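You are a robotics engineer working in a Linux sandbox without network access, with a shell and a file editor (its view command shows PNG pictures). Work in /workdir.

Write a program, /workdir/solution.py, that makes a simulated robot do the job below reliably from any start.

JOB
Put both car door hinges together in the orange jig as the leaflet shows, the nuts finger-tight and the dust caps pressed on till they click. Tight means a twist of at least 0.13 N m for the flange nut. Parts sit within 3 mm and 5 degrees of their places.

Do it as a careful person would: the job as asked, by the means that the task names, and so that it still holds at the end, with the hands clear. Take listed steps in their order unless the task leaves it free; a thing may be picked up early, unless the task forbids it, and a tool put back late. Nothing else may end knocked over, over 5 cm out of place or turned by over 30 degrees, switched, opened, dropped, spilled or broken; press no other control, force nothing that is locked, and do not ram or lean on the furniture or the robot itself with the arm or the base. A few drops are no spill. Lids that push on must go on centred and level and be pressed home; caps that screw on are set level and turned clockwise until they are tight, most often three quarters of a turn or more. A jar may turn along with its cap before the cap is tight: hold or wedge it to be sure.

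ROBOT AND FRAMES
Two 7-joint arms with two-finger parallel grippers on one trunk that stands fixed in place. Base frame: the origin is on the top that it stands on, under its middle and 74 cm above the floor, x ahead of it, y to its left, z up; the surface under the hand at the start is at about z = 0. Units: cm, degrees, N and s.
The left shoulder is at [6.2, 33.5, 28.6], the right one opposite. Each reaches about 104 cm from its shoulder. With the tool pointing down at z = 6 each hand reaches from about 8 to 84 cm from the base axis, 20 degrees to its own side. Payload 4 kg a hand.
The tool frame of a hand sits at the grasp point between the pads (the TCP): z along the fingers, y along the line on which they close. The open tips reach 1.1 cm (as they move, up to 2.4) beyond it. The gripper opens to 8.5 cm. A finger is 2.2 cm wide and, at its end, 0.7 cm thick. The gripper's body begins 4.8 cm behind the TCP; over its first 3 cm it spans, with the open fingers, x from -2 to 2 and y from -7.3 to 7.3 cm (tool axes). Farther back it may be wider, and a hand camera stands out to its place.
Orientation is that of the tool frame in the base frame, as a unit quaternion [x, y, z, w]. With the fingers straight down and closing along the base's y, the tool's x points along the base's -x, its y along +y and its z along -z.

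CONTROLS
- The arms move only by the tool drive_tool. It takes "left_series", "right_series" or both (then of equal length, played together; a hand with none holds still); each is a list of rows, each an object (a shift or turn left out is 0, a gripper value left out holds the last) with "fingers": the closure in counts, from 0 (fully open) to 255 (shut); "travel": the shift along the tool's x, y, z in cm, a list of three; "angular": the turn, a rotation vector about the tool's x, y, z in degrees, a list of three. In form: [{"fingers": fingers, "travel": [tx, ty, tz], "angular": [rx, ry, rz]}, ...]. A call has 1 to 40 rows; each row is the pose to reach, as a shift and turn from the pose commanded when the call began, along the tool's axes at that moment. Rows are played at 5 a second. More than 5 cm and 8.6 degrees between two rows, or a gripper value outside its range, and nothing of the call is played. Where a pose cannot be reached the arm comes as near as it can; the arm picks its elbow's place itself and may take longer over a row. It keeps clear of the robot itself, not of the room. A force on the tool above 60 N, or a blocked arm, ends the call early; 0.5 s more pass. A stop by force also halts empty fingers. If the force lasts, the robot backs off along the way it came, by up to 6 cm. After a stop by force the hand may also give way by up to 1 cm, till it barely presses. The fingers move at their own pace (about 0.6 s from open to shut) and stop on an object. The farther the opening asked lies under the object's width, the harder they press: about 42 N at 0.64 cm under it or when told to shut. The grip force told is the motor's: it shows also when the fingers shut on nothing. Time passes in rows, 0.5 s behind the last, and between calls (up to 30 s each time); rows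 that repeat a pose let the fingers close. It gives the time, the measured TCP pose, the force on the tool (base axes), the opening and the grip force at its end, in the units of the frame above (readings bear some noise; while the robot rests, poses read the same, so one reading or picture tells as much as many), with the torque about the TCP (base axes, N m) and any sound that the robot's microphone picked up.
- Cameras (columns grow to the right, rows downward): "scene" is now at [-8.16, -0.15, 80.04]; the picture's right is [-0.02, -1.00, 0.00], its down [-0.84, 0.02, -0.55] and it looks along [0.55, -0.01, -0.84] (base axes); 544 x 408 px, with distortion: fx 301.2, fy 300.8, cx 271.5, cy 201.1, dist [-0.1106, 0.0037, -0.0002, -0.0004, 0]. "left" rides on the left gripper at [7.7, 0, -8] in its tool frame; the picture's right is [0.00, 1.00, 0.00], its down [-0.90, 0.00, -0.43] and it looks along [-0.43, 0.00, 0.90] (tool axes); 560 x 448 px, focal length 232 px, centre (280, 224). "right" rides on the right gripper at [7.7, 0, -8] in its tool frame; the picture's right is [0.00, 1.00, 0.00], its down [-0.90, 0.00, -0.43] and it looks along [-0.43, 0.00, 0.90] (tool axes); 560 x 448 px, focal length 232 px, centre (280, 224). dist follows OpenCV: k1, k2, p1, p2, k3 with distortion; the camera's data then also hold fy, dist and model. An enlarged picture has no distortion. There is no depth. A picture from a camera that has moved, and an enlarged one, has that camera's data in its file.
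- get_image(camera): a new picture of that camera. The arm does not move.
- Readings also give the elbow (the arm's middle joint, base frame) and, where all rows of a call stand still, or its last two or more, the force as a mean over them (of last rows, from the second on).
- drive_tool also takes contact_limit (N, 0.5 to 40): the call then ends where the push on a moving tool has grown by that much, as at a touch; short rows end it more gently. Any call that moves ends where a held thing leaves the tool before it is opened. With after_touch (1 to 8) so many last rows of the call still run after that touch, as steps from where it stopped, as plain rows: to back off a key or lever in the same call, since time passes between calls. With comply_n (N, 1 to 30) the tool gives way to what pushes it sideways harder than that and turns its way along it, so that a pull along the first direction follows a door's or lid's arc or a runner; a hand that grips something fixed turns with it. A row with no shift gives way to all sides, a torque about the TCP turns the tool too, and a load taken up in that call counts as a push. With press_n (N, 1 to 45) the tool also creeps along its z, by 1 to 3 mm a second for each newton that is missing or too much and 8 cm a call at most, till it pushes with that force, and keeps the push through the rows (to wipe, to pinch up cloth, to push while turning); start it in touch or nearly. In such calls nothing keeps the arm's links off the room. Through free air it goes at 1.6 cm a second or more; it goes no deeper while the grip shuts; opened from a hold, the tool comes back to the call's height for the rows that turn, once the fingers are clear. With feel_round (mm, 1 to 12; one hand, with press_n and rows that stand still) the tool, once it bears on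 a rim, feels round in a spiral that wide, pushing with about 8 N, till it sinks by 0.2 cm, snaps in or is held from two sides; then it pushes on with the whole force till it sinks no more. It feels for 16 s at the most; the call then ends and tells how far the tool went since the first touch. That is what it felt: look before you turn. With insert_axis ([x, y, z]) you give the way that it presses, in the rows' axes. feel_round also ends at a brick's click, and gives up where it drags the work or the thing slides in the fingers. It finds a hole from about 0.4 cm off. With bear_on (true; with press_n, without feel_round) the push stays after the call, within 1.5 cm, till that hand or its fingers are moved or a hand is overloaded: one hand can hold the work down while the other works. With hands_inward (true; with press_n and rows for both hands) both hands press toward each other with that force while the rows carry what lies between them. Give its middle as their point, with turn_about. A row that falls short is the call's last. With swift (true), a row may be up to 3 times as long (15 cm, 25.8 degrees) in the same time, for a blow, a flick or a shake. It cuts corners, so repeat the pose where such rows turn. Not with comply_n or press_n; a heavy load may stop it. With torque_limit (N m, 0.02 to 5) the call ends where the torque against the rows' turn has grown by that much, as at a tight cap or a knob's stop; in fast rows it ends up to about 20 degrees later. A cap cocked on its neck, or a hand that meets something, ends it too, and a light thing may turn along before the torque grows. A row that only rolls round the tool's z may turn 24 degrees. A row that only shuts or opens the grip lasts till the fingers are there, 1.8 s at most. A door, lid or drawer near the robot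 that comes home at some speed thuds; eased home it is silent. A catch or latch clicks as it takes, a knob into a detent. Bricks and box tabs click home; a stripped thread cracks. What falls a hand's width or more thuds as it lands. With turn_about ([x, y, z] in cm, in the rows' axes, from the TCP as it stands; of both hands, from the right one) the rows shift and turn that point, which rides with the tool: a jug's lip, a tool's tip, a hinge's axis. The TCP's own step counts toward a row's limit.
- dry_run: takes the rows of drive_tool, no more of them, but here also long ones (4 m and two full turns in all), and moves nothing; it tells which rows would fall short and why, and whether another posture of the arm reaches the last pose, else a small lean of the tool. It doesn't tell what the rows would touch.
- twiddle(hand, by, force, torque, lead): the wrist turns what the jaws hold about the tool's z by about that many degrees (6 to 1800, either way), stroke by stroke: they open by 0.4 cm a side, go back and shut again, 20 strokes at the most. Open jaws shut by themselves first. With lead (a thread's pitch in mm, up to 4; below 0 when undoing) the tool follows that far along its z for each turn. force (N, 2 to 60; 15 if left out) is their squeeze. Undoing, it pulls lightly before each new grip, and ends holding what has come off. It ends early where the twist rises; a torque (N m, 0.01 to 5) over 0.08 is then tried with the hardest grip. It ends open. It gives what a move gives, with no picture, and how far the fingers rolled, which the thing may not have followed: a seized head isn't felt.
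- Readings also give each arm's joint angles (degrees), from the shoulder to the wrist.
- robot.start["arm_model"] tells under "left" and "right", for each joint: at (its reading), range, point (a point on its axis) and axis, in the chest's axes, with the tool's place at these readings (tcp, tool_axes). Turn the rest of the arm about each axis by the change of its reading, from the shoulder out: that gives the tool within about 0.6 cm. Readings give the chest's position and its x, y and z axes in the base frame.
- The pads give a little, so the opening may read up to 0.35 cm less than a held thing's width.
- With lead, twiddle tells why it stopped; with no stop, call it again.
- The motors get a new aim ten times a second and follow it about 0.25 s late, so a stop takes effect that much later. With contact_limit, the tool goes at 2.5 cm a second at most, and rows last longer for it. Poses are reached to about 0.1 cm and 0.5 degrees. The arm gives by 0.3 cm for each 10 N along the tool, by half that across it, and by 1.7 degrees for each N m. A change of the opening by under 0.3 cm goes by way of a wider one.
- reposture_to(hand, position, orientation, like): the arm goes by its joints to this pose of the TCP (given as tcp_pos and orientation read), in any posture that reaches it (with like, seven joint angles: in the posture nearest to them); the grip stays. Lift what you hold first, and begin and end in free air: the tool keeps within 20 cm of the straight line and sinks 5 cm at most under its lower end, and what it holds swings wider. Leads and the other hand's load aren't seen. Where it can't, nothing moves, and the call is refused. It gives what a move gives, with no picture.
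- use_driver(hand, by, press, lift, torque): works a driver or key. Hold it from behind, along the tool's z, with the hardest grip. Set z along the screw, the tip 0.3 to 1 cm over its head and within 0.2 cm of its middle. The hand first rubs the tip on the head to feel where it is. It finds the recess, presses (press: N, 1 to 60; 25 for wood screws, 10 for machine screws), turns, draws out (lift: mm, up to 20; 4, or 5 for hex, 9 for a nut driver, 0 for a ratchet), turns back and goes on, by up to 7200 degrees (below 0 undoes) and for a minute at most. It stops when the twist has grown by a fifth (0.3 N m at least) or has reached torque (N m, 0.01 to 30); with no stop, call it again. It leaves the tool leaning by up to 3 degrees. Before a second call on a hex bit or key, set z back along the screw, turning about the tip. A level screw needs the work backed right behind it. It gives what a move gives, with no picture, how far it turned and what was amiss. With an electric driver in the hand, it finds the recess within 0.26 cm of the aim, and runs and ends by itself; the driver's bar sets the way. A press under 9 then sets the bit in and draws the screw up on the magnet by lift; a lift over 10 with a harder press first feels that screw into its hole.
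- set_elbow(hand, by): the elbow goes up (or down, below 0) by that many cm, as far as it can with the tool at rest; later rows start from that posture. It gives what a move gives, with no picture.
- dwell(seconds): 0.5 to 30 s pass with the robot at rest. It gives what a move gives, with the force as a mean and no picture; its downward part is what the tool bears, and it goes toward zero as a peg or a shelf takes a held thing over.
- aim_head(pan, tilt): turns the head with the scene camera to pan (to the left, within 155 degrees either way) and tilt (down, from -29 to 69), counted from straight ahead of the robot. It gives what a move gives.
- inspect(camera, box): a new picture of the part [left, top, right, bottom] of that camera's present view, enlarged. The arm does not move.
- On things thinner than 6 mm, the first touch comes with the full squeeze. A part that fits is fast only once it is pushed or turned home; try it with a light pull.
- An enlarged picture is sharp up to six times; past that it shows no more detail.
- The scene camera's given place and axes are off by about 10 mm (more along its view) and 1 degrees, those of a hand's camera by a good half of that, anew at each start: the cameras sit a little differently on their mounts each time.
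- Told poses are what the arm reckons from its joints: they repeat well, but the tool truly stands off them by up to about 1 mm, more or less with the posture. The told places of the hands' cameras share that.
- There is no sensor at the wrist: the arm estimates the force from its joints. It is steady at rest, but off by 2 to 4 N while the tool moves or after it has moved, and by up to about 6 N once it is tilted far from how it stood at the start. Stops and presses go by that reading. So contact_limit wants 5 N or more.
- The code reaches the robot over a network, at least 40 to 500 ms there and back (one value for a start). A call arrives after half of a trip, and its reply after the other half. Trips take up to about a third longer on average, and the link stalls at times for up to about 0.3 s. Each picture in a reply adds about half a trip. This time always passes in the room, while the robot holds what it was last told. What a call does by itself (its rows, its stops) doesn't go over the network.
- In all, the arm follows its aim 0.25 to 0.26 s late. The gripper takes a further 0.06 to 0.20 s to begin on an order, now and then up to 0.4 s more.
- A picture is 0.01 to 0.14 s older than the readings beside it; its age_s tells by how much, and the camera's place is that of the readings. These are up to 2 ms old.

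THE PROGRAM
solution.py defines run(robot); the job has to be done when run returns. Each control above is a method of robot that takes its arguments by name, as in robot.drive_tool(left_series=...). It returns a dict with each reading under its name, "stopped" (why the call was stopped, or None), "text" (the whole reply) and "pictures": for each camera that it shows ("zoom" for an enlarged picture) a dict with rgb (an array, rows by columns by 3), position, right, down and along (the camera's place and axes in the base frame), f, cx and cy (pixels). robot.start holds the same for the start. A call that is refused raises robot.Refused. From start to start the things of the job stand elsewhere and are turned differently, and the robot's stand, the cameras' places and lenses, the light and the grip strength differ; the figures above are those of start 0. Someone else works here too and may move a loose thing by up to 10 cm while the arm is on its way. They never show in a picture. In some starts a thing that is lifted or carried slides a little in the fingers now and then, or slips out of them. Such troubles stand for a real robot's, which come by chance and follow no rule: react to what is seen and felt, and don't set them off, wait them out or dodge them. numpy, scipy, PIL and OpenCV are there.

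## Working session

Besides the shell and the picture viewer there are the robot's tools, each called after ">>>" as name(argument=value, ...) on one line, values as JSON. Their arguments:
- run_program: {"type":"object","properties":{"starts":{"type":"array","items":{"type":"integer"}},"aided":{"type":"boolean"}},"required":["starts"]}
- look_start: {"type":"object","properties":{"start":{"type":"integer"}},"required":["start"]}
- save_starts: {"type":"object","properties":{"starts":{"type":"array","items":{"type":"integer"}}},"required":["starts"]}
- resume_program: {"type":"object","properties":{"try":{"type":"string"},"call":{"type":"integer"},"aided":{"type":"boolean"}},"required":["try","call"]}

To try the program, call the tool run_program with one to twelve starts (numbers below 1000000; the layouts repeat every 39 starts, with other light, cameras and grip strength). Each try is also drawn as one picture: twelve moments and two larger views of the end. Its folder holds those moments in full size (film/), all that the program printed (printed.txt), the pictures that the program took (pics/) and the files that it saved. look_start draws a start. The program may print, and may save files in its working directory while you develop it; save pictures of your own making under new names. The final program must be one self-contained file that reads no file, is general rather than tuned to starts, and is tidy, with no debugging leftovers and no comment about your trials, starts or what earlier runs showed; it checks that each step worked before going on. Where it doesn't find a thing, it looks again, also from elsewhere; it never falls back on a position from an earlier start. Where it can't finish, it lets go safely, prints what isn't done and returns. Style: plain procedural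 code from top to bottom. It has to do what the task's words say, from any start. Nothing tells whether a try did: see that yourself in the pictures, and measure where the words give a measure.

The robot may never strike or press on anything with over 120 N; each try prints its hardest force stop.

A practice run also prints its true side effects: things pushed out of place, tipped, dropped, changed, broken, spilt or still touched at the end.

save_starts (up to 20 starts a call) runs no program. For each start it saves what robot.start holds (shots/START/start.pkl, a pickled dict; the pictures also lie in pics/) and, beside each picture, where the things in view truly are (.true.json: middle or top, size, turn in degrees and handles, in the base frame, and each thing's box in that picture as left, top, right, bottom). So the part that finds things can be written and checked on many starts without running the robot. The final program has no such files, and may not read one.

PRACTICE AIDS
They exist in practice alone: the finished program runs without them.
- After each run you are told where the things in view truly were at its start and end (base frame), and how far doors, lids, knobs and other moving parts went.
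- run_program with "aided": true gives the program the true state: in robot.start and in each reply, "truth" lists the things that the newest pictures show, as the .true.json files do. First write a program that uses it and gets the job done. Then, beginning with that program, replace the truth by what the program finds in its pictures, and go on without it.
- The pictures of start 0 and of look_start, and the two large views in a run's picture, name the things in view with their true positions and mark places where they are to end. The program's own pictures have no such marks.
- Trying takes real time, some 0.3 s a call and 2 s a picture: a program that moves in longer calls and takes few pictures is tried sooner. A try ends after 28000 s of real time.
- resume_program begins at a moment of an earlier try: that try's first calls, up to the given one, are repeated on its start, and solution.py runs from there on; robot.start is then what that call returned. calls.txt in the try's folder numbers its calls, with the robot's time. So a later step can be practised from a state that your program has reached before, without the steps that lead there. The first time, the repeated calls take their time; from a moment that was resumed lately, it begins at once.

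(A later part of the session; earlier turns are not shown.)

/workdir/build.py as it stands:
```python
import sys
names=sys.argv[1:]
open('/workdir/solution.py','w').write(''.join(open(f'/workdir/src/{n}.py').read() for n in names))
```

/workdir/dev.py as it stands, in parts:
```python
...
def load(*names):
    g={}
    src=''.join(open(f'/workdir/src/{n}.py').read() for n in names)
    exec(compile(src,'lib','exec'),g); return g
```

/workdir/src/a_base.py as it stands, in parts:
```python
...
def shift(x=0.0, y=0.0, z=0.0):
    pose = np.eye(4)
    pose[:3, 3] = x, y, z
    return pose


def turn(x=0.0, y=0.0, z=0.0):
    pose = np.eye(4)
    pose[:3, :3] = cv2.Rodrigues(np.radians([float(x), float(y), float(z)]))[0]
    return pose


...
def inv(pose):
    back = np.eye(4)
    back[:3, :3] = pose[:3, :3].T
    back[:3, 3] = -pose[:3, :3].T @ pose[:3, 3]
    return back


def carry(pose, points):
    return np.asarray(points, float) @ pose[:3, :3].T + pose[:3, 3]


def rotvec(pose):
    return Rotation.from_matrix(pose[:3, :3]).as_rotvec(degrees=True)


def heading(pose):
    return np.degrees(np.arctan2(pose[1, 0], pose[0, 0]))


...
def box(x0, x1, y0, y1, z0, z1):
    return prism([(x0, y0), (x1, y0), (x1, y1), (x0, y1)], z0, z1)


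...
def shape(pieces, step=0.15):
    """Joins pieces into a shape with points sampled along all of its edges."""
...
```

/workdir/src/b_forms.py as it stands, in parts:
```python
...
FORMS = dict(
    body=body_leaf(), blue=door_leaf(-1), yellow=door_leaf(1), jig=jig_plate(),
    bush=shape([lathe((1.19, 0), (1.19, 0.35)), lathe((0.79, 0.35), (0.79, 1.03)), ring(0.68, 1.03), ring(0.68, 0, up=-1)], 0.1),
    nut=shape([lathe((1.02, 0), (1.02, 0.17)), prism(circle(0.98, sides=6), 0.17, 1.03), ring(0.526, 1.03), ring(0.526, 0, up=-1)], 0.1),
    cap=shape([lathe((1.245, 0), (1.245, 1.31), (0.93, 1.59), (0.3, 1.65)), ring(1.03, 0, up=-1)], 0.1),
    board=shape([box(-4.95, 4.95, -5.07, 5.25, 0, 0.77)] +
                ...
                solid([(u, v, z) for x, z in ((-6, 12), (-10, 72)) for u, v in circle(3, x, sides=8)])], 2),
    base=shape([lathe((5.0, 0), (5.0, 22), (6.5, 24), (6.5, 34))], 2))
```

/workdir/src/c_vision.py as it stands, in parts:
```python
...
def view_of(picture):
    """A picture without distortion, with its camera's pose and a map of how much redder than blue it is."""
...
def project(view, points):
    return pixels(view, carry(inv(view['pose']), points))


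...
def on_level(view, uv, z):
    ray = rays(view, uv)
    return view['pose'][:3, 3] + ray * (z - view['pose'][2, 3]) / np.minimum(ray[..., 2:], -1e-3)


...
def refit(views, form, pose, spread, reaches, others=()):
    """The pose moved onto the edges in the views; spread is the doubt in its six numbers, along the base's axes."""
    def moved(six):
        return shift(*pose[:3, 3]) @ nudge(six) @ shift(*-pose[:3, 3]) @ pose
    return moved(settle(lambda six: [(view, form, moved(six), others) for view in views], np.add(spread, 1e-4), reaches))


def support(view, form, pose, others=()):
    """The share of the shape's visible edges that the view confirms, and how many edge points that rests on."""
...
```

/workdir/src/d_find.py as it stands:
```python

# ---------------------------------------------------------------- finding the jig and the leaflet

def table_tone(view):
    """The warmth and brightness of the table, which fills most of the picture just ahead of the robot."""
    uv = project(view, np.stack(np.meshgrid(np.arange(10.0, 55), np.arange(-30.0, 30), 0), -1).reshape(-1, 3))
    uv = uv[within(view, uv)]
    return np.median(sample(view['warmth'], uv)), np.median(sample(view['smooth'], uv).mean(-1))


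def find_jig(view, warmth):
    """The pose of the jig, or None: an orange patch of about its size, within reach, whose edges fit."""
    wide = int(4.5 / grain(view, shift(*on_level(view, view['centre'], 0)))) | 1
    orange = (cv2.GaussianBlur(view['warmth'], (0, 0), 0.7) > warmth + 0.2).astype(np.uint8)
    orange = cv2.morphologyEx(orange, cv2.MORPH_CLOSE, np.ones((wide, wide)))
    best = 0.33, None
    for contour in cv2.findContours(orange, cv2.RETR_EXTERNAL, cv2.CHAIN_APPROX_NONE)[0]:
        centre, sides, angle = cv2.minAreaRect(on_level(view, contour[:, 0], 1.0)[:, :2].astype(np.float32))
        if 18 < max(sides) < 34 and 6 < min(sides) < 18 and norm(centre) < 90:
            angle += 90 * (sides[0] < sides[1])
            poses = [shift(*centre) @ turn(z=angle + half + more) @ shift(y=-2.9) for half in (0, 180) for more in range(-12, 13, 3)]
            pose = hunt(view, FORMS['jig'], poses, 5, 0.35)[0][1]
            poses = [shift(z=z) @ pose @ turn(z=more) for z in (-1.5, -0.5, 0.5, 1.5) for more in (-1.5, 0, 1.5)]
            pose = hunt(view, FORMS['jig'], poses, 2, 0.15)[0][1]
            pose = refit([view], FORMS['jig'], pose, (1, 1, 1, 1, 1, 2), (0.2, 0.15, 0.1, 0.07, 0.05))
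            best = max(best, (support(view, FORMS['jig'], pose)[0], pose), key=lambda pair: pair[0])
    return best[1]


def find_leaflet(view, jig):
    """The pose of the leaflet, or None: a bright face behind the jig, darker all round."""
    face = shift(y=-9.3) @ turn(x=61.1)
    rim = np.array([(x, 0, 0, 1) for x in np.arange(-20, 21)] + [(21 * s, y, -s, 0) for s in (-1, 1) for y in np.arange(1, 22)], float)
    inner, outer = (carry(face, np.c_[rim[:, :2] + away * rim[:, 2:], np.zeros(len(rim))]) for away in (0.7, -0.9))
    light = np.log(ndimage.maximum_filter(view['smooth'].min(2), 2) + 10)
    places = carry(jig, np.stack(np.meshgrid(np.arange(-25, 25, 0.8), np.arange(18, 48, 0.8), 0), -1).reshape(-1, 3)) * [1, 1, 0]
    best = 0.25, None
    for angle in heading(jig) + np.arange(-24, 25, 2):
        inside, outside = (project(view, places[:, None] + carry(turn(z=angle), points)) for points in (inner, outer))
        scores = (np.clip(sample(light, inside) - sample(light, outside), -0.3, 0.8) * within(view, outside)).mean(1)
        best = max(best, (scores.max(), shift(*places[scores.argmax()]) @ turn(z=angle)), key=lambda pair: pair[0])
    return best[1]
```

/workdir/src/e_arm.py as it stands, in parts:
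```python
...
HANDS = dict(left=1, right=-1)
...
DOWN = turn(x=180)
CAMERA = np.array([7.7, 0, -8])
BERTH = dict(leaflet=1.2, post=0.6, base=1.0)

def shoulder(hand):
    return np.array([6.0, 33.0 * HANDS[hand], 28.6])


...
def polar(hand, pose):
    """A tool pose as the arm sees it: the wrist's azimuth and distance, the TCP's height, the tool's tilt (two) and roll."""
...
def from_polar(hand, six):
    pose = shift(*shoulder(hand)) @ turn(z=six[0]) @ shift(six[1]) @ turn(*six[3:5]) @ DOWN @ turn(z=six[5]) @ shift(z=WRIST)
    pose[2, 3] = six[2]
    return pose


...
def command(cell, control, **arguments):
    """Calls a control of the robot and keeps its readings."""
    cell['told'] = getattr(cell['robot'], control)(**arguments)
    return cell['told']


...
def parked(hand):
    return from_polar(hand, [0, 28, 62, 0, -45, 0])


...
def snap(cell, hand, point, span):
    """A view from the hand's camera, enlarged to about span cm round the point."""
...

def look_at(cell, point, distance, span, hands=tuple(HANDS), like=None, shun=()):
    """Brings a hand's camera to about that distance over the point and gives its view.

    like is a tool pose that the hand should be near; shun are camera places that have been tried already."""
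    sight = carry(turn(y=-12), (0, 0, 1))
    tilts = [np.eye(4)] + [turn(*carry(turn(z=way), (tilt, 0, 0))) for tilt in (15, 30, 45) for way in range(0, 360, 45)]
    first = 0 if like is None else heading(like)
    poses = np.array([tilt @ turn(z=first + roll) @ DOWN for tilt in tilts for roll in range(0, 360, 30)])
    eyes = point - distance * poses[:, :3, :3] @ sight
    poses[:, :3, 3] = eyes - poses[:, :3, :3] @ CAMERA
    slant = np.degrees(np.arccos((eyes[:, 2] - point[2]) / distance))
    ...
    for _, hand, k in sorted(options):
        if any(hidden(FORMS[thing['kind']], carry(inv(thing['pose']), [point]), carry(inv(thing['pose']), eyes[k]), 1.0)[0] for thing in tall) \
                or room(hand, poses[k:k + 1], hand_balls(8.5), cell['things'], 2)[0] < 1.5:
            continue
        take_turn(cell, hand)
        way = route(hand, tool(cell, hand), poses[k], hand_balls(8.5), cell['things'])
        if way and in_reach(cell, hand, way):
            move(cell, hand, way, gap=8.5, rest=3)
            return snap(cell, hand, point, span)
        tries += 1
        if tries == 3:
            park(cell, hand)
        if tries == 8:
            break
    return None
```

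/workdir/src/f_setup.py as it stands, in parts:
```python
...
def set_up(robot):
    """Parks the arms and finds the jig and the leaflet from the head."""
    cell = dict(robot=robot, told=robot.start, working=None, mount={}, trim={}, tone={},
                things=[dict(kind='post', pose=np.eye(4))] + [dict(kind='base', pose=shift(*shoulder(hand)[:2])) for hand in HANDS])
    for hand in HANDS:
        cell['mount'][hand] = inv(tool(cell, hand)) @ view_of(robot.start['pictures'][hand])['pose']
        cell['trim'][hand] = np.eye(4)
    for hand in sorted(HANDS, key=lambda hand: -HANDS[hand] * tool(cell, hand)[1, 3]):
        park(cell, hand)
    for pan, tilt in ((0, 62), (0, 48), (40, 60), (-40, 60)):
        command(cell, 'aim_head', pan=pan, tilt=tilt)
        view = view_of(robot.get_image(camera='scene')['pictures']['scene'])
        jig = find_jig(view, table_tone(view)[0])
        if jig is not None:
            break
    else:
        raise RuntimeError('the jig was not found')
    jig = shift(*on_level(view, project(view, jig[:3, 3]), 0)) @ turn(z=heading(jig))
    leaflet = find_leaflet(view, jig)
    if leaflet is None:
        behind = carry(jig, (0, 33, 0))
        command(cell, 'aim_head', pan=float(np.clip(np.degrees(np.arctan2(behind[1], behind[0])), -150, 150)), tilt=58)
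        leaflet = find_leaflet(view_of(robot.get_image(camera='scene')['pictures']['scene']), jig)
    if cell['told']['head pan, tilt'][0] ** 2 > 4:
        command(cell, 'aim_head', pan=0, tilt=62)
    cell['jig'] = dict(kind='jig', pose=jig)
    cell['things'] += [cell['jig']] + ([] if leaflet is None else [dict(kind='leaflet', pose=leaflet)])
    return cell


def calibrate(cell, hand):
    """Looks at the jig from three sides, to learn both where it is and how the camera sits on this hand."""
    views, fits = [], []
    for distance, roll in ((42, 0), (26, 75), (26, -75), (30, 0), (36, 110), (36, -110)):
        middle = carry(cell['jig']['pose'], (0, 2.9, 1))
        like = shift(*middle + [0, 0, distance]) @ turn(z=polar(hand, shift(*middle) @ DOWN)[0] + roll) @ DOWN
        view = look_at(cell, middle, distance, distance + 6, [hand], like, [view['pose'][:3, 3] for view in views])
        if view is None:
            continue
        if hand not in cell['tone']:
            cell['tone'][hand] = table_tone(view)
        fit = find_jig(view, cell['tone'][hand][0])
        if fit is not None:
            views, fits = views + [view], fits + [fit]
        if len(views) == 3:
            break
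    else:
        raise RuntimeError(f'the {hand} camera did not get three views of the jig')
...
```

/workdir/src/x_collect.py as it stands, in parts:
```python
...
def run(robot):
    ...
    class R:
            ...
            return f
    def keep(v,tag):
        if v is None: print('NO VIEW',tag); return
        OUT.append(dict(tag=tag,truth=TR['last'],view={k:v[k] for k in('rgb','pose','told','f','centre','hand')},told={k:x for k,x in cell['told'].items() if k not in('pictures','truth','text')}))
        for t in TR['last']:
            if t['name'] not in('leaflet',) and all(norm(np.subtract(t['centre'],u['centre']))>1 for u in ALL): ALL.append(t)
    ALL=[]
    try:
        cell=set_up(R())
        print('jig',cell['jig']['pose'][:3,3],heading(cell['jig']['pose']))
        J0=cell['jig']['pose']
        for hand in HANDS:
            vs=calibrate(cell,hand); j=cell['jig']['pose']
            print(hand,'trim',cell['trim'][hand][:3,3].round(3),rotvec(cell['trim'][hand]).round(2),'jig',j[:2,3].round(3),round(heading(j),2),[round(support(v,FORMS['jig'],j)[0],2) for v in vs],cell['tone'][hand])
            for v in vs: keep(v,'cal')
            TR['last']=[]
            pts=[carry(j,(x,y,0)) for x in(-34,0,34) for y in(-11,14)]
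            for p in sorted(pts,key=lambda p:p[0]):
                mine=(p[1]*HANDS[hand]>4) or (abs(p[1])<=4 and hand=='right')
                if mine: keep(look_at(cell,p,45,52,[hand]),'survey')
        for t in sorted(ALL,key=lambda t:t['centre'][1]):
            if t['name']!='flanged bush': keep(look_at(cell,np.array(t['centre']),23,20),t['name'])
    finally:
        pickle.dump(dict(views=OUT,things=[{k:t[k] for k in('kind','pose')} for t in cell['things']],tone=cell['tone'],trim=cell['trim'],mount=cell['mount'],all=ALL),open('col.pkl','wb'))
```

View /tmp/m.png

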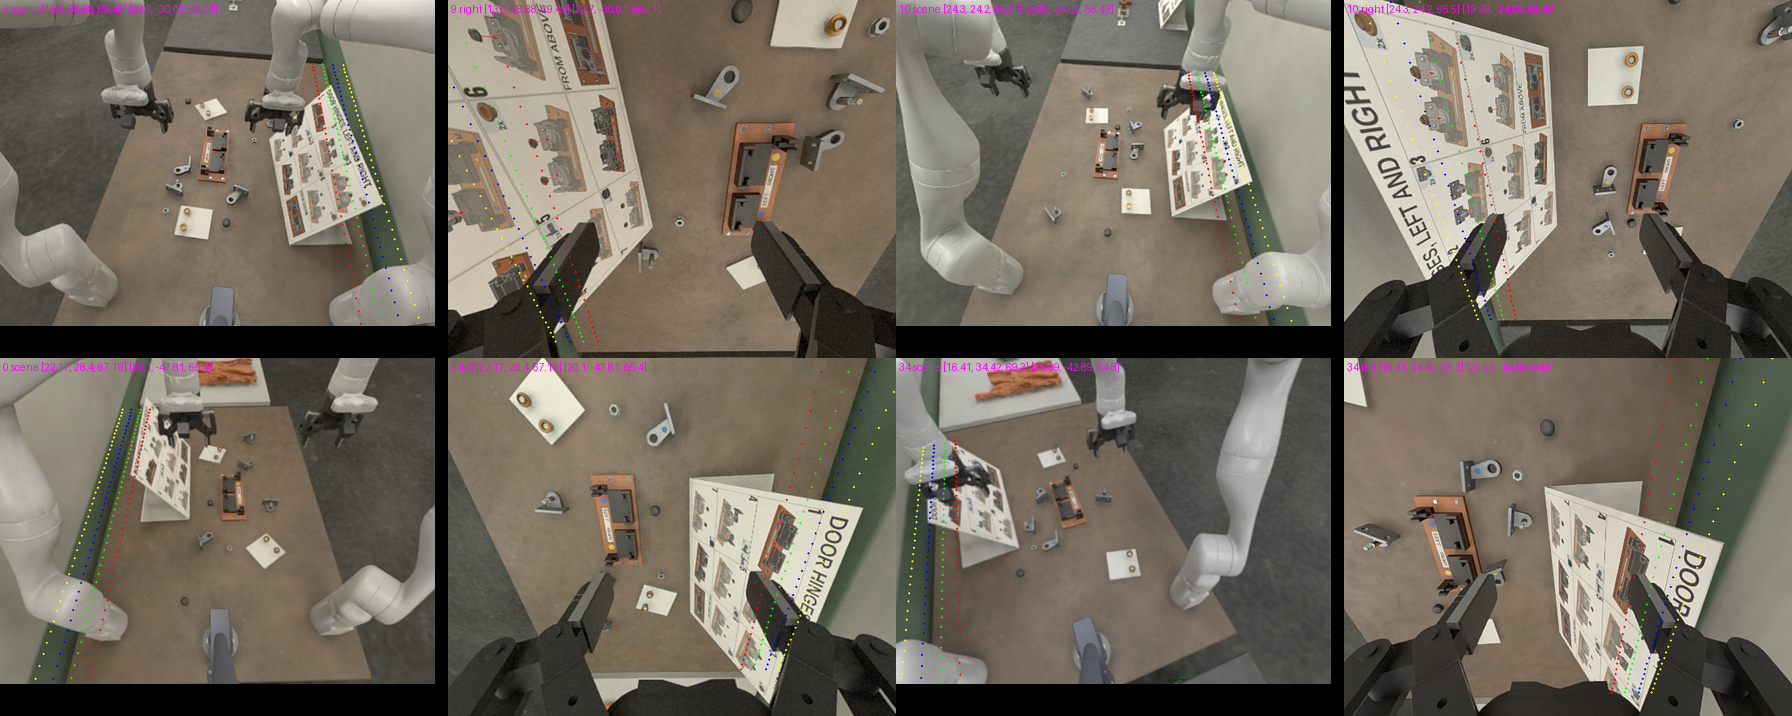

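```bash
cd /workdir && python3 - <<'E'
s=open('src/b_forms.py').read()
s=s.replace("    base=shape(","    wall=shape([box(-150, 150, 0, 40, 0, 150)], 99),\n    base=shape(")
open('src/b_forms.py','w').write(s)
s=open('src/d_find.py').read()
s=s.replace('''    """The pose of the leaflet, or None: a bright face behind the jig, darker all round."""''','''    """The score and the pose (or None) of the leaflet: a bright face behind the jig, darker all round."""''')
s=s.replace('''key=lambda pair: pair[0])
    return best[1]
''','''key=lambda pair: pair[0])
    return best[1]
''')
assert s.endswith("    return best[1]\n")
s=s[:-len("    return best[1]\n")]+'''    return best


def table_bounds(view, jig):
    """The corners (low and high x and y in the jig's frame) of as much of the table as the view shows."""
    plain = np.abs(cv2.GaussianBlur(view['warmth'], (0, 0), 1.5) - table_tone(view)[0] - 0.05) < 0.17
    patches = ndimage.label(ndimage.binary_opening(plain, np.ones((5, 5))))[0]
    rows, cols = np.nonzero(patches == np.bincount(patches.ravel())[1:].argmax() + 1)
    return np.percentile(carry(inv(jig), on_level(view, np.c_[cols, rows], 0))[:, :2], [0.1, 99.9], axis=0)
'''
s=s.replace("finding the jig and the leaflet","finding the table, the jig and the leaflet")
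open('src/d_find.py','w').write(s)
s=open('src/e_arm.py').read()
s=s.replace("BERTH = dict(leaflet=1.2, post=0.6, base=1.0)","BERTH = dict(leaflet=1.2, post=0.6, base=1.0, wall=7.0)")
s=s.replace("from_polar(hand, [0, 28, 62, 0, -45, 0])","from_polar(hand, [-7 * HANDS[hand], 30, 62, 0, -45, 0])")
s=s.replace('''def look_at(cell, point, distance, span, hands=tuple(HANDS), like=None, shun=()):
    """Brings a hand's camera to about that distance over the point and gives its view.
''','''def aim_at(cell, point, distance, hands, like=None, shun=()):
    """Brings the camera of one of the hands to that distance over the point; tells which hand, or None.
''')
s=s.replace("            return snap(cell, hand, point, span)\n","            return hand\n")
open('src/e_arm.py','w').write(s)
s=open('src/f_setup.py').read()
a=s.index("    for pan, tilt in"); b=s.index("def calibrate")
s=s[:a]+'''    views, jig = [], None
    for pan, tilt in ((0, 69), (0, 50), (30, 60), (-30, 60), (0, 60)):
        command(cell, 'aim_head', pan=pan, tilt=tilt)
        views.append(view_of(robot.get_image(camera='scene')['pictures']['scene']))
        fit = find_jig(views[-1], table_tone(views[-1])[0]) if jig is None else None
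        if fit is not None:
            jig = shift(*on_level(views[-1], project(views[-1], fit[:3, 3]), 0)) @ turn(z=heading(fit))
        if jig is not None and len(views) > 1 and pan == 0:
            break
    else:
        raise RuntimeError('the jig was not found')
    bounds = np.array([table_bounds(view, jig) for view in views])
    cell['table'] = np.array([bounds[:, 0].min(0), bounds[:, 1].max(0)])
    leaflet = max((find_leaflet(view, jig) for view in views), key=lambda pair: pair[0])[1]
    wall = jig @ shift(y=cell['table'][1, 1])
    cell['jig'] = dict(kind='jig', pose=jig)
    behind = [dict(kind=kind, pose=pose) for kind, pose in (('wall', wall), ('leaflet', leaflet)) if pose is not None]
    cell['things'] += [cell['jig'], *behind]
    cell['hands'] = [hand for hand in HANDS if carry(inv(wall), shoulder(hand))[1] < -18]
    views = []
    for hand in cell['hands']:
        views += calibrate(cell, hand)
        for thing in behind:
            thing['pose'] = cell['jig']['pose'] @ inv(jig) @ thing['pose']
        jig = cell['jig']['pose']
    return cell, views


'''+s[b:]
a=s.index("    for distance, roll in"); b=s.index("        if hand not in cell['tone']")
s=s[:a]+'''    for distance, roll, aside in ((40, 0, 13), (27, 60, -8), (27, -60, -8), (30, 0, 0), (36, 90, 8), (36, -90, 8)):
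        middle = carry(cell['jig']['pose'], (0, 2.9, 1))
        like = shift(*middle + [0, 0, distance]) @ turn(z=polar(hand, shift(*middle) @ DOWN)[0] + roll) @ DOWN
        if not aim_at(cell, middle + aside * HANDS[hand] * like[:3, 1], distance, [hand], like, [view['pose'][:3, 3] for view in views]):
            continue
        view = snap(cell, hand, middle, distance + 10)
'''+s[b:]
s=s.replace('"""Parks the arms and finds the jig and the leaflet from the head."""','"""Parks the arms, finds the table, the jig and the leaflet from the head, and calibrates the hands\' cameras.\n\n    An arm that stands close to the wall behind the table has no room for its elbow and stays parked."""')
open('src/f_setup.py','w').write(s)
s=open('src/x_collect.py').read()
a=s.index("        cell=set_up"); b=s.index("    finally")
s=s[:a]+'''        cell,vs=set_up(R()); j=cell['jig']['pose']
        print('jig',j[:2,3].round(2),round(heading(j),2),'table',cell['table'].round(),cell['hands'],[t['pose'][:2,3].round(1) for t in cell['things'] if t['kind']=='leaflet'])
        for hand in cell['hands']: print(hand,'trim',cell['trim'][hand][:3,3].round(3),rotvec(cell['trim'][hand]).round(2),[round(float(support(v,FORMS['jig'],j)[0]),2) for v in vs if v['hand']==hand], [round(heading(refit([v],FORMS['jig'],j,(.2,.2,0,0,0,1),(.15,.1,.05))),2) for v in vs if v['hand']==hand])
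        TR['last']=[]
        for v in vs: keep(v,'cal')
        def look(p,d,s):
            h=aim_at(cell,p,d,cell['hands'])
            return h and snap(cell,h,p,s)
        for p in sorted([carry(j,(x,y,0)) for x in(-34,0,34) for y in(-11,14)],key=lambda p:p[1]): keep(look(p,45,56),'survey')
        for t in sorted(ALL,key=lambda t:-t['centre'][1]):
            if t['name']!='flanged bush': keep(look(np.array(t['centre']),23,20),t['name'])
'''+s[b:]
s=s.replace("all=ALL)","all=ALL,table=cell['table'],hands=cell['hands'])")
open('src/x_collect.py','w').write(s)
E
python3 build.py a_base b_forms c_vision d_find e_arm f_setup x_collect && cat > t.py <<'E'
from dev import *
globals().update(load('a_base','b_forms','c_vision','d_find','e_arm'))
J=pickle.load(open('jigs.pkl','rb'))
for s in range(39):
    S=pickle.load(open(f'shots/{s}/start.pkl','rb')); v=view_of(S['pictures']['scene']); print(s,table_bounds(v,J[s]).round().astype(int).ravel(),end='; ')
E
python3 t.py
```

```text
0 [-65 -33  65  53]; 1 [-64 -33  65  52]; 2 [-69 -34  66  55]; 3 [-59 -33  66  53]; 4 [-65 -33  66  53]; 5 [-66 -33  65  52]; 6 [-67 -33  63  53]; 7 [-67 -33  67  54]; 8 [-66 -33  67  53]; 9 [-67 -33  58  52]; 10 [-69 -34  63  53]; 11 [-67 -34  66  54]; 12 [-64 -33  66  52]; 13 [-67 -33  65  52]; 14 [-64 -32  64  52]; 15 [-64 -32  65  51]; 16 [-65 -33  67  53]; 17 [-66 -33  66  52]; 18 [-66 -34  67  54]; 19 [-68 -33  65  54]; 20 [-64 -32  64  51]; 21 [-66 -33  67  53]; 22 [-64 -33  66  52]; 23 [-68 -34  69  56]; 24 [-66 -33  65  52]; 25 [-65 -32  64  51]; 26 [-65 -32  65  51]; 27 [-66 -33  64  52]; 28 [-65 -32  65  52]; 29 [-65 -32  63  51]; 30 [-66 -33  68  54]; 31 [-66 -33  66  53]; 32 [-66 -33  67  53]; 33 [-64 -32  65  52]; 34 [-66 -33  70  54]; 35 [-67 -33  65  53]; 36 [-64 -32  63  52]; 37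 [-64 -32  65  51]; 38 [-65 -33  67  53]; 
```

>>> run_program(starts=[39,45,49,60,75,67,40,43], aided=true)

```text
start 39: the program ran to its end; ended at 100 s after 65 calls; force stops 0; side effects: none; picture: runs/014_start39/film.png
truly, at the start (base frame, cm): body leaf middle [48.5, -21.6, 2.2], turned -96.0 degrees; blue dotted door leaf middle [33.8, 4.0, 2.0], turned -73.0 degrees; flanged bush middle [29.0, -21.1, 2.0], turned -144.0 degrees; flanged bush middle [33.3, -18.0, 2.0], turned -144.0 degrees; body leaf middle [89.5, -17.9, 2.2], turned -69.0 degrees; yellow dotted door leaf middle [73.2, -14.3, 2.0], turned 143.0 degrees; flanged bush middle [77.3, -0.4, 2.0], turned 160.0 degrees; flanged bush middle [82.4, -2.2, 2.0], turned 160.0 degrees; flange nut middle [30.7, -4.4, 0.5], turned 50.0 degrees; dust cap middle [12.2, 11.1, 0.8], turned -127.0 degrees; flange nut middle [71.1, 3.2, 0.5], turned -123.0 degrees; dust cap middle [51.5, 2.5, 0.8], turned 71.0 degrees; peg board middle [29.6, -17.4, 1.1], turned 36.0 degrees; leaflet middle [64.6, 21.0, 13.3], turned 2.0 degrees
truly, at the end (base frame, cm): body leaf middle [48.5, -21.6, 2.2], turned -96.0 degrees; blue dotted door leaf middle [33.8, 4.0, 2.0], turned -73.0 degrees; flanged bush middle [29.0, -21.1, 2.0], turned -144.0 degrees; flanged bush middle [33.3, -18.0, 2.0], turned -144.0 degrees; body leaf middle [89.5, -17.9, 2.2], turned -69.0 degrees; yellow dotted door leaf middle [73.2, -14.3, 2.0], turned 143.0 degrees; flanged bush middle [77.3, -0.4, 2.0], turned 160.0 degrees; flanged bush middle [82.4, -2.2, 2.0], turned 160.0 degrees; flange nut middle [30.7, -4.4, 0.5], turned 50.0 degrees; dust cap middle [12.2, 11.1, 0.8], turned -127.0 degrees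; flange nut middle [71.1, 3.2, 0.5], turned -123.0 degrees; dust cap middle [51.5, 2.5, 0.8], turned 71.0 degrees; peg board middle [29.6, -17.4, 1.1], turned 36.0 degrees
jig [54.95 -9.65] 0.05 table [[-67. -33.]
 [ 67.  54.]] ['right'] [array([63.5, 21.2])]
right trim [-0.658  0.237  0.258] [-0.47  0.31  0.24] [0.66, 0.67, 0.63] [np.float64(0.05), np.float64(0.05), np.float64(0.05)]

start 45: the program ran to its end; ended at 122 s after 76 calls; force stops 0; side effects: none; picture: runs/014_start45/film.png
truly, at the start (base frame, cm): body leaf middle [41.4, -44.1, 2.2], turned -174.0 degrees; flanged bush middle [21.4, -41.4, 2.0], turned -105.0 degrees; body leaf middle [33.6, -15.0, 2.2], turned -54.0 degrees; yellow dotted door leaf middle [14.7, -24.0, 2.0], turned -170.0 degrees; flanged bush middle [30.4, 22.1, 2.0], turned -106.0 degrees; flanged bush middle [31.9, 27.3, 2.0], turned -106.0 degrees; flange nut middle [16.5, -31.4, 0.5], turned 92.0 degrees; dust cap middle [43.3, -17.1, 0.8], turned -111.0 degrees; flange nut middle [8.8, -8.5, 0.5], turned 55.0 degrees; dust cap middle [0.0, 16.6, 0.8], turned 37.0 degrees; peg board middle [18.1, -43.3, 1.1], turned 75.0 degrees; peg board middle [28.5, 25.4, 1.1], turned 74.0 degrees
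truly, at the end (base frame, cm): body leaf middle [41.4, -44.1, 2.2], turned -174.0 degrees; blue dotted door leaf middle [12.6, -56.2, 2.0], turned 39.0 degrees; flanged bush middle [20.0, -46.6, 2.0], turned -105.0 degrees; flanged bush middle [21.4, -41.4, 2.0], turned -105.0 degrees; body leaf middle [33.6, -15.0, 2.2], turned -54.0 degrees; yellow dotted door leaf middle [14.7, -24.0, 2.0], turned -170.0 degrees; flanged bush middle [30.4, 22.1, 2.0], turned -106.0 degrees; flanged bush middle [31.9, 27.3, 2.0], turned -106.0 degrees; flange nut middle [16.5, -31.4, 0.5], turned 92.0 degrees; dust cap middle [43.3, -17.1, 0.8], turned -111.0 degrees; flange nut middle [8.8, -8.5, 0.5], turned 55.0 degrees; dust cap middle [0.0, 16.6, 0.8], turned 37.0 degrees; peg board middle [18.1, -43.3, 1.1], turned 75.0 degrees
jig [ 24.59 -10.08] 90.1 table [[-64. -32.]
 [ 64.  52.]] ['left', 'right'] [array([-15. ,   0.1])]
left trim [ 0.207  0.183 -0.195] [ 0.15 -0.73 -0.18] [0.58, 0.54, 0.55] [np.float64(89.95), np.float64(89.92), np.float64(89.93)]
right trim [ 0.079 -0.195  0.32 ] [-0.11  0.1   0.52] [0.63, 0.61, 0.63] [np.float64(90.08), np.float64(90.1), np.float64(90.12)]

start 49: the program ran to its end; ended at 99 s after 65 calls; force stops 0; side effects: none; picture: runs/014_start49/film.png
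truly, at the start (base frame, cm): body leaf middle [92.6, 20.1, 2.2], turned 46.0 degrees; blue dotted door leaf middle [70.6, -5.1, 2.0], turned -68.0 degrees; flanged bush middle [79.6, 16.9, 2.0], turned 5.0 degrees; flanged bush middle [74.3, 16.4, 2.0], turned 5.0 degrees; body leaf middle [26.7, 22.7, 2.2], turned 44.0 degrees; yellow dotted door leaf middle [55.9, -5.4, 2.0], turned 7.0 degrees; flanged bush middle [36.6, -2.5, 2.0], turned 3.0 degrees; flanged bush middle [31.2, -2.8, 2.0], turned 3.0 degrees; flange nut middle [82.5, -0.9, 0.5], turned -53.0 degrees; dust cap middle [70.3, 3.7, 0.8], turned -11.0 degrees; flange nut middle [43.0, 23.1, 0.5], turned -4.0 degrees; dust cap middle [21.5, 4.0, 0.8], turned 107.0 degrees; leaflet middle [50.3, -27.4, 13.3], turned -179.0 degrees; peg board middle [34.0, -5.3, 1.1], turned -177.0 degrees; peg board middle [77.2, 13.9, 1.1], turned -175.0 degrees
truly, at the end (base frame, cm): body leaf middle [92.6, 20.1, 2.2], turned 46.0 degrees; blue dotted door leaf middle [70.6, -5.1, 2.0], turned -68.0 degrees; flanged bush middle [79.6, 16.9, 2.0], turned 5.0 degrees; flanged bush middle [74.3, 16.4, 2.0], turned 5.0 degrees; body leaf middle [26.7, 22.7, 2.2], turned 44.0 degrees; yellow dotted door leaf middle [55.9, -5.4, 2.0], turned 7.0 degrees; flanged bush middle [36.6, -2.5, 2.0], turned 3.0 degrees; flanged bush middle [31.2, -2.8, 2.0], turned 3.0 degrees; dust cap middle [70.3, 3.7, 0.8], turned -11.0 degrees; flange nut middle [43.0, 23.1, 0.5], turned -4.0 degrees; dust cap middle [21.5, 4.0, 0.8], turned 107.0 degrees; peg board middle [34.0, -5.3, 1.1], turned -177.0 degrees; leaflet middle [50.3, -27.4, 13.3], turned -179.0 degrees; peg board middle [77.2, 13.9, 1.1], turned -175.0 degrees
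jig [54.89  9.52] -179.95 table [[-65. -33.]
 [ 67.  53.]] ['left'] [array([ 49.5, -27.7])]
left trim [ 0.831  1.012 -0.357] [ 0.28 -0.18  0.16] [0.61, 0.62, 0.66] [np.float64(-179.93), np.float64(-179.91), np.float64(-179.98)]

start 60: the program ran to its end; ended at 114 s after 76 calls; force stops 0; side effects: none; picture: runs/014_start60/film.png
truly, at the start (base frame, cm): body leaf middle [44.3, 40.3, 2.2], turned -165.0 degrees; blue dotted door leaf middle [36.3, 12.1, 2.0], turned -139.0 degrees; flanged bush middle [17.5, 39.6, 2.0], turned 110.0 degrees; flanged bush middle [19.4, 34.5, 2.0], turned 110.0 degrees; body leaf middle [35.9, -42.4, 2.2], turned 69.0 degrees; yellow dotted door leaf middle [34.5, -14.2, 2.0], turned -134.0 degrees; flanged bush middle [30.4, -28.3, 2.0], turned 110.0 degrees; flanged bush middle [32.3, -33.3, 2.0], turned 110.0 degrees; flange nut middle [25.4, 38.3, 1.3], turned 5.0 degrees; dust cap middle [20.2, 18.4, 0.8], turned -129.0 degrees; flange nut middle [37.3, -3.0, 0.5], turned 117.0 degrees; dust cap middle [12.5, -6.7, 0.8], turned -133.0 degrees; leaflet middle [55.6, 7.6, 13.3], turned -88.0 degrees; peg board middle [21.0, 38.0, 1.1], turned -70.0 degrees; peg board middle [33.9, -29.9, 1.1], turned -70.0 degrees
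truly, at the end (base frame, cm): body leaf middle [44.3, 40.3, 2.2], turned -165.0 degrees; blue dotted door leaf middle [36.3, 12.1, 2.0], turned -139.0 degrees; flanged bush middle [17.5, 39.6, 2.0], turned 110.0 degrees; flanged bush middle [19.4, 34.5, 2.0], turned 110.0 degrees; body leaf middle [35.9, -42.4, 2.2], turned 69.0 degrees; yellow dotted door leaf middle [34.5, -14.2, 2.0], turned -134.0 degrees; flanged bush middle [30.4, -28.3, 2.0], turned 110.0 degrees; flanged bush middle [32.3, -33.3, 2.0], turned 110.0 degrees; flange nut middle [25.4, 38.3, 1.3], turned 5.0 degrees; dust cap middle [20.2, 18.4, 0.8], turned -129.0 degrees; flange nut middle [37.3, -3.0, 0.5], turned 117.0 degrees; dust cap middle [12.5, -6.7, 0.8], turned -133.0 degrees; peg board middle [33.9, -29.9, 1.1], turned -70.0 degrees
jig [25.36  4.96] -89.98 table [[-68. -34.]
 [ 66.  54.]] ['left', 'right'] [array([54.6,  7.6])]
left trim [ 0.261 -0.254  0.354] [ 0.19  0.   -0.15] [0.67, 0.67, 0.66] [np.float64(-89.95), np.float64(-89.94), np.float64(-89.99)]
right trim [-0.587  0.321  0.08 ] [ 0.35 -0.12 -0.56] [0.62, 0.62, 0.66] [np.float64(-89.96), np.float64(-89.97), np.float64(-89.99)]

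start 75: the program ran to its end; ended at 114 s after 73 calls; force stops 0; side effects: none; picture: runs/014_start75/film.png
truly, at the start (base frame, cm): body leaf middle [38.0, 12.1, 2.2], turned 178.0 degrees; blue dotted door leaf middle [12.3, 4.1, 2.0], turned 76.0 degrees; flanged bush middle [23.9, 41.5, 2.0], turned 52.0 degrees; flanged bush middle [20.6, 37.3, 2.0], turned 52.0 degrees; body leaf middle [11.8, -16.9, 2.2], turned 24.0 degrees; yellow dotted door leaf middle [9.7, 14.2, 2.0], turned -16.0 degrees; flanged bush middle [23.8, -12.8, 2.0], turned 71.0 degrees; flanged bush middle [22.0, -17.9, 2.0], turned 71.0 degrees; flange nut middle [21.0, 19.4, 0.5], turned -147.0 degrees; dust cap middle [33.2, 0.9, 0.8], turned 102.0 degrees; flange nut middle [41.7, -24.2, 0.5], turned -1.0 degrees; dust cap middle [30.4, -30.2, 0.8], turned -100.0 degrees; leaflet middle [56.5, 1.8, 13.3], turned -98.0 degrees; peg board middle [25.5, -16.2, 1.1], turned -109.0 degrees; peg board middle [24.4, 37.7, 1.1], turned -128.0 degrees
truly, at the end (base frame, cm): body leaf middle [38.0, 12.1, 2.2], turned 178.0 degrees; blue dotted door leaf middle [12.3, 4.1, 2.0], turned 76.0 degrees; flanged bush middle [23.9, 41.5, 2.0], turned 52.0 degrees; flanged bush middle [20.6, 37.3, 2.0], turned 52.0 degrees; body leaf middle [11.8, -16.9, 2.2], turned 24.0 degrees; yellow dotted door leaf middle [9.7, 14.2, 2.0], turned -16.0 degrees; flanged bush middle [23.8, -12.8, 2.0], turned 71.0 degrees; flanged bush middle [22.0, -17.9, 2.0], turned 71.0 degrees; flange nut middle [21.0, 19.4, 0.5], turned -147.0 degrees; dust cap middle [33.2, 0.9, 0.8], turned 102.0 degrees; flange nut middle [41.7, -24.2, 0.5], turned -1.0 degrees; dust cap middle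 [30.4, -30.2, 0.8], turned -100.0 degrees; peg board middle [25.5, -16.2, 1.1], turned -109.0 degrees; leaflet middle [56.5, 1.8, 13.3], turned -98.0 degrees
jig [20.54  5.13] -90.03 table [[-65. -33.]
 [ 65.  53.]] ['left', 'right'] [array([56.1,  2.1])]
left trim [ 0.009 -0.153  0.735] [0.09 0.24 0.07] [0.52, 0.49, 0.45] [np.float64(-89.96), np.float64(-89.94), np.float64(-89.99)]
right trim [-0.21   0.467 -1.303] [0.51 0.69 0.17] [0.59, 0.62, 0.66] [np.float64(-89.98), np.float64(-90.0), np.float64(-90.08)]
NO VIEW survey

start 67: the program ran to its end; ended at 114 s after 76 calls; force stops 0; side effects: none; picture: runs/014_start67/film.png
truly, at the start (base frame, cm): body leaf middle [9.1, 22.4, 2.2], turned 32.0 degrees; blue dotted door leaf middle [40.9, 6.5, 2.0], turned 141.0 degrees; flanged bush middle [20.7, 35.7, 2.0], turned 86.0 degrees; flanged bush middle [20.3, 30.3, 2.0], turned 86.0 degrees; body leaf middle [10.5, -13.7, 2.2], turned -75.0 degrees; yellow dotted door leaf middle [16.9, -4.4, 2.0], turned 9.0 degrees; flanged bush middle [30.4, -30.6, 2.0], turned 120.0 degrees; flanged bush middle [33.1, -35.3, 2.0], turned 120.0 degrees; flange nut middle [24.6, 12.9, 1.0], turned -164.0 degrees; dust cap middle [23.6, 23.9, 0.8], turned 37.0 degrees; flange nut middle [11.5, -21.3, 0.5], turned 48.0 degrees; dust cap middle [45.0, -2.6, 0.8], turned -25.0 degrees; leaflet middle [58.2, 10.9, 13.3], turned -90.0 degrees; peg board middle [23.2, 32.8, 1.1], turned -94.0 degrees; peg board middle [34.1, -31.6, 1.1], turned -60.0 degrees
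truly, at the end (base frame, cm): body leaf middle [9.1, 22.4, 2.2], turned 32.0 degrees; blue dotted door leaf middle [40.9, 6.5, 2.0], turned 141.0 degrees; flanged bush middle [20.7, 35.7, 2.0], turned 86.0 degrees; flanged bush middle [20.3, 30.3, 2.0], turned 86.0 degrees; body leaf middle [10.5, -13.7, 2.2], turned -75.0 degrees; yellow dotted door leaf middle [16.9, -4.4, 2.0], turned 9.0 degrees; flanged bush middle [30.4, -30.6, 2.0], turned 120.0 degrees; flanged bush middle [33.1, -35.3, 2.0], turned 120.0 degrees; flange nut middle [24.6, 12.9, 1.0], turned -164.0 degrees; dust cap middle [23.6, 23.9, 0.8], turned 37.0 degrees; flange nut middle [11.5, -21.3, 0.5], turned 48.0 degrees; dust cap middle [45.0, -2.6, 0.8], turned -25.0 degrees; peg board middle [34.1, -31.6, 1.1], turned -60.0 degrees
jig [25.36  0.07] -89.99 table [[-66. -33.]
 [ 65.  52.]] ['left', 'right'] [array([57.8, 10.7])]
left trim [ 0.268  0.197 -0.497] [ 0.14 -0.04  0.35] [0.6, 0.57, 0.54] [np.float64(-89.87), np.float64(-89.83), np.float64(-89.96)]
right trim [ 0.378  0.421 -0.238] [ 0.39  0.22 -0.27] [0.55, 0.53, 0.59] [np.float64(-89.94), np.float64(-90.0), np.float64(-89.98)]

start 40: the program ran to its end; ended at 114 s after 77 calls; force stops 0; side effects: none; picture: runs/014_start40/film.png
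truly, at the start (base frame, cm): body leaf middle [18.3, 14.5, 2.2], turned -147.0 degrees; blue dotted door leaf middle [41.4, -4.0, 2.0], turned -42.0 degrees; flanged bush middle [31.0, 35.6, 2.0], turned 107.0 degrees; flanged bush middle [32.6, 30.4, 2.0], turned 107.0 degrees; body leaf middle [53.9, -32.8, 2.2], turned 91.0 degrees; yellow dotted door leaf middle [39.5, -19.0, 2.0], turned -178.0 degrees; flanged bush middle [19.1, -22.8, 2.0], turned 60.0 degrees; flanged bush middle [16.4, -27.5, 2.0], turned 60.0 degrees; flange nut middle [32.0, 13.2, 0.5], turned 65.0 degrees; dust cap middle [25.5, -0.7, 1.8], turned -161.0 degrees; flange nut middle [16.1, -6.5, 0.5], turned 175.0 degrees; dust cap middle [36.2, -30.2, 0.8], turned 19.0 degrees; peg board middle [34.3, 33.8, 1.1], turned -73.0 degrees; leaflet middle [60.6, -3.9, 13.3], turned -98.0 degrees; peg board middle [20.1, -26.5, 1.1], turned -120.0 degrees
truly, at the end (base frame, cm): body leaf middle [18.3, 14.5, 2.2], turned -147.0 degrees; blue dotted door leaf middle [41.4, -4.0, 2.0], turned -42.0 degrees; flanged bush middle [31.0, 35.6, 2.0], turned 107.0 degrees; flanged bush middle [32.6, 30.4, 2.0], turned 107.0 degrees; body leaf middle [53.9, -32.8, 2.2], turned 91.0 degrees; yellow dotted door leaf middle [39.5, -19.0, 2.0], turned -178.0 degrees; flanged bush middle [19.1, -22.8, 2.0], turned 60.0 degrees; flanged bush middle [16.4, -27.5, 2.0], turned 60.0 degrees; flange nut middle [32.0, 13.2, 0.5], turned 65.0 degrees; dust cap middle [25.5, -0.7, 1.8], turned -161.0 degrees; flange nut middle [16.1, -6.5, 0.5], turned 175.0 degrees; dust cap middle [36.2, -30.2, 0.8], turned 19.0 degrees; peg board middle [20.1, -26.5, 1.1], turned -120.0 degrees; leaflet middle [60.6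, -3.9, 13.3], turned -98.0 degrees
jig [25.36 -0.04] -89.96 table [[-68. -33.]
 [ 67.  52.]] ['left', 'right'] [array([60.2, -3.8])]
left trim [-0.631 -0.326  0.659] [ 0.24 -0.32 -0.78] [0.56, 0.49, 0.49] [np.float64(-90.06), np.float64(-90.07), np.float64(-90.08)]
right trim [-0.117  0.143  1.267] [0.4  0.62 0.09] [0.63, 0.61, 0.64] [np.float64(-89.91), np.float64(-89.96), np.float64(-89.97)]

start 43: the program ran to its end; ended at 120 s after 76 calls; force stops 0; side effects: none; picture: runs/014_start43/film.png
truly, at the start (base frame, cm): body leaf middle [38.0, 38.5, 2.2], turned -96.0 degrees; blue dotted door leaf middle [11.5, 11.3, 2.0], turned 131.0 degrees; flanged bush middle [23.1, 32.4, 2.0], turned 110.0 degrees; flanged bush middle [25.0, 27.3, 2.0], turned 110.0 degrees; body leaf middle [35.5, -2.4, 2.2], turned 158.0 degrees; yellow dotted door leaf middle [4.6, -10.4, 2.0], turned -31.0 degrees; flanged bush middle [20.6, -16.8, 2.0], turned 94.0 degrees; flanged bush middle [21.0, -22.1, 2.0], turned 94.0 degrees; flange nut middle [36.5, 12.0, 0.5], turned 103.0 degrees; dust cap middle [29.0, 34.9, 1.6], turned 93.0 degrees; flange nut middle [6.9, -22.9, 0.5], turned 54.0 degrees; dust cap middle [11.4, 1.3, 0.8], turned 152.0 degrees; leaflet middle [58.8, 2.6, 13.3], turned -87.0 degrees; peg board middle [23.5, -19.3, 1.1], turned -86.0 degrees; peg board middle [26.6, 30.8, 1.1], turned -70.0 degrees
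truly, at the end (base frame, cm): body leaf middle [38.0, 38.5, 2.2], turned -96.0 degrees; blue dotted door leaf middle [11.5, 11.3, 2.0], turned 131.0 degrees; flanged bush middle [23.1, 32.4, 2.0], turned 110.0 degrees; flanged bush middle [25.0, 27.3, 2.0], turned 110.0 degrees; body leaf middle [35.5, -2.4, 2.2], turned 158.0 degrees; yellow dotted door leaf middle [4.6, -10.4, 2.0], turned -31.0 degrees; flanged bush middle [20.6, -16.8, 2.0], turned 94.0 degrees; flange nut middle [36.5, 12.0, 0.5], turned 103.0 degrees; dust cap middle [29.0, 34.9, 1.6], turned 93.0 degrees; flange nut middle [6.9, -22.9, 0.5], turned 54.0 degrees; dust cap middle [11.4, 1.3, 0.8], turned 152.0 degrees; peg board middle [23.5, -19.3, 1.1], turned -86.0 degrees
jig [20.4   4.93] -89.91 table [[-66. -33.]
 [ 67.  53.]] ['left', 'right'] [array([58.4,  2.8])]
left trim [0.179 0.307 0.355] [ 0.28  0.07 -0.51] [0.56, 0.52, 0.48] [np.float64(-90.0), np.float64(-89.95), np.float64(-90.09)]
right trim [ 0.567 -0.621 -0.041] [-0.26 -0.08  0.26] [0.62, 0.64, 0.65] [np.float64(-89.87), np.float64(-89.88), np.float64(-89.95)]
NO VIEW survey
```

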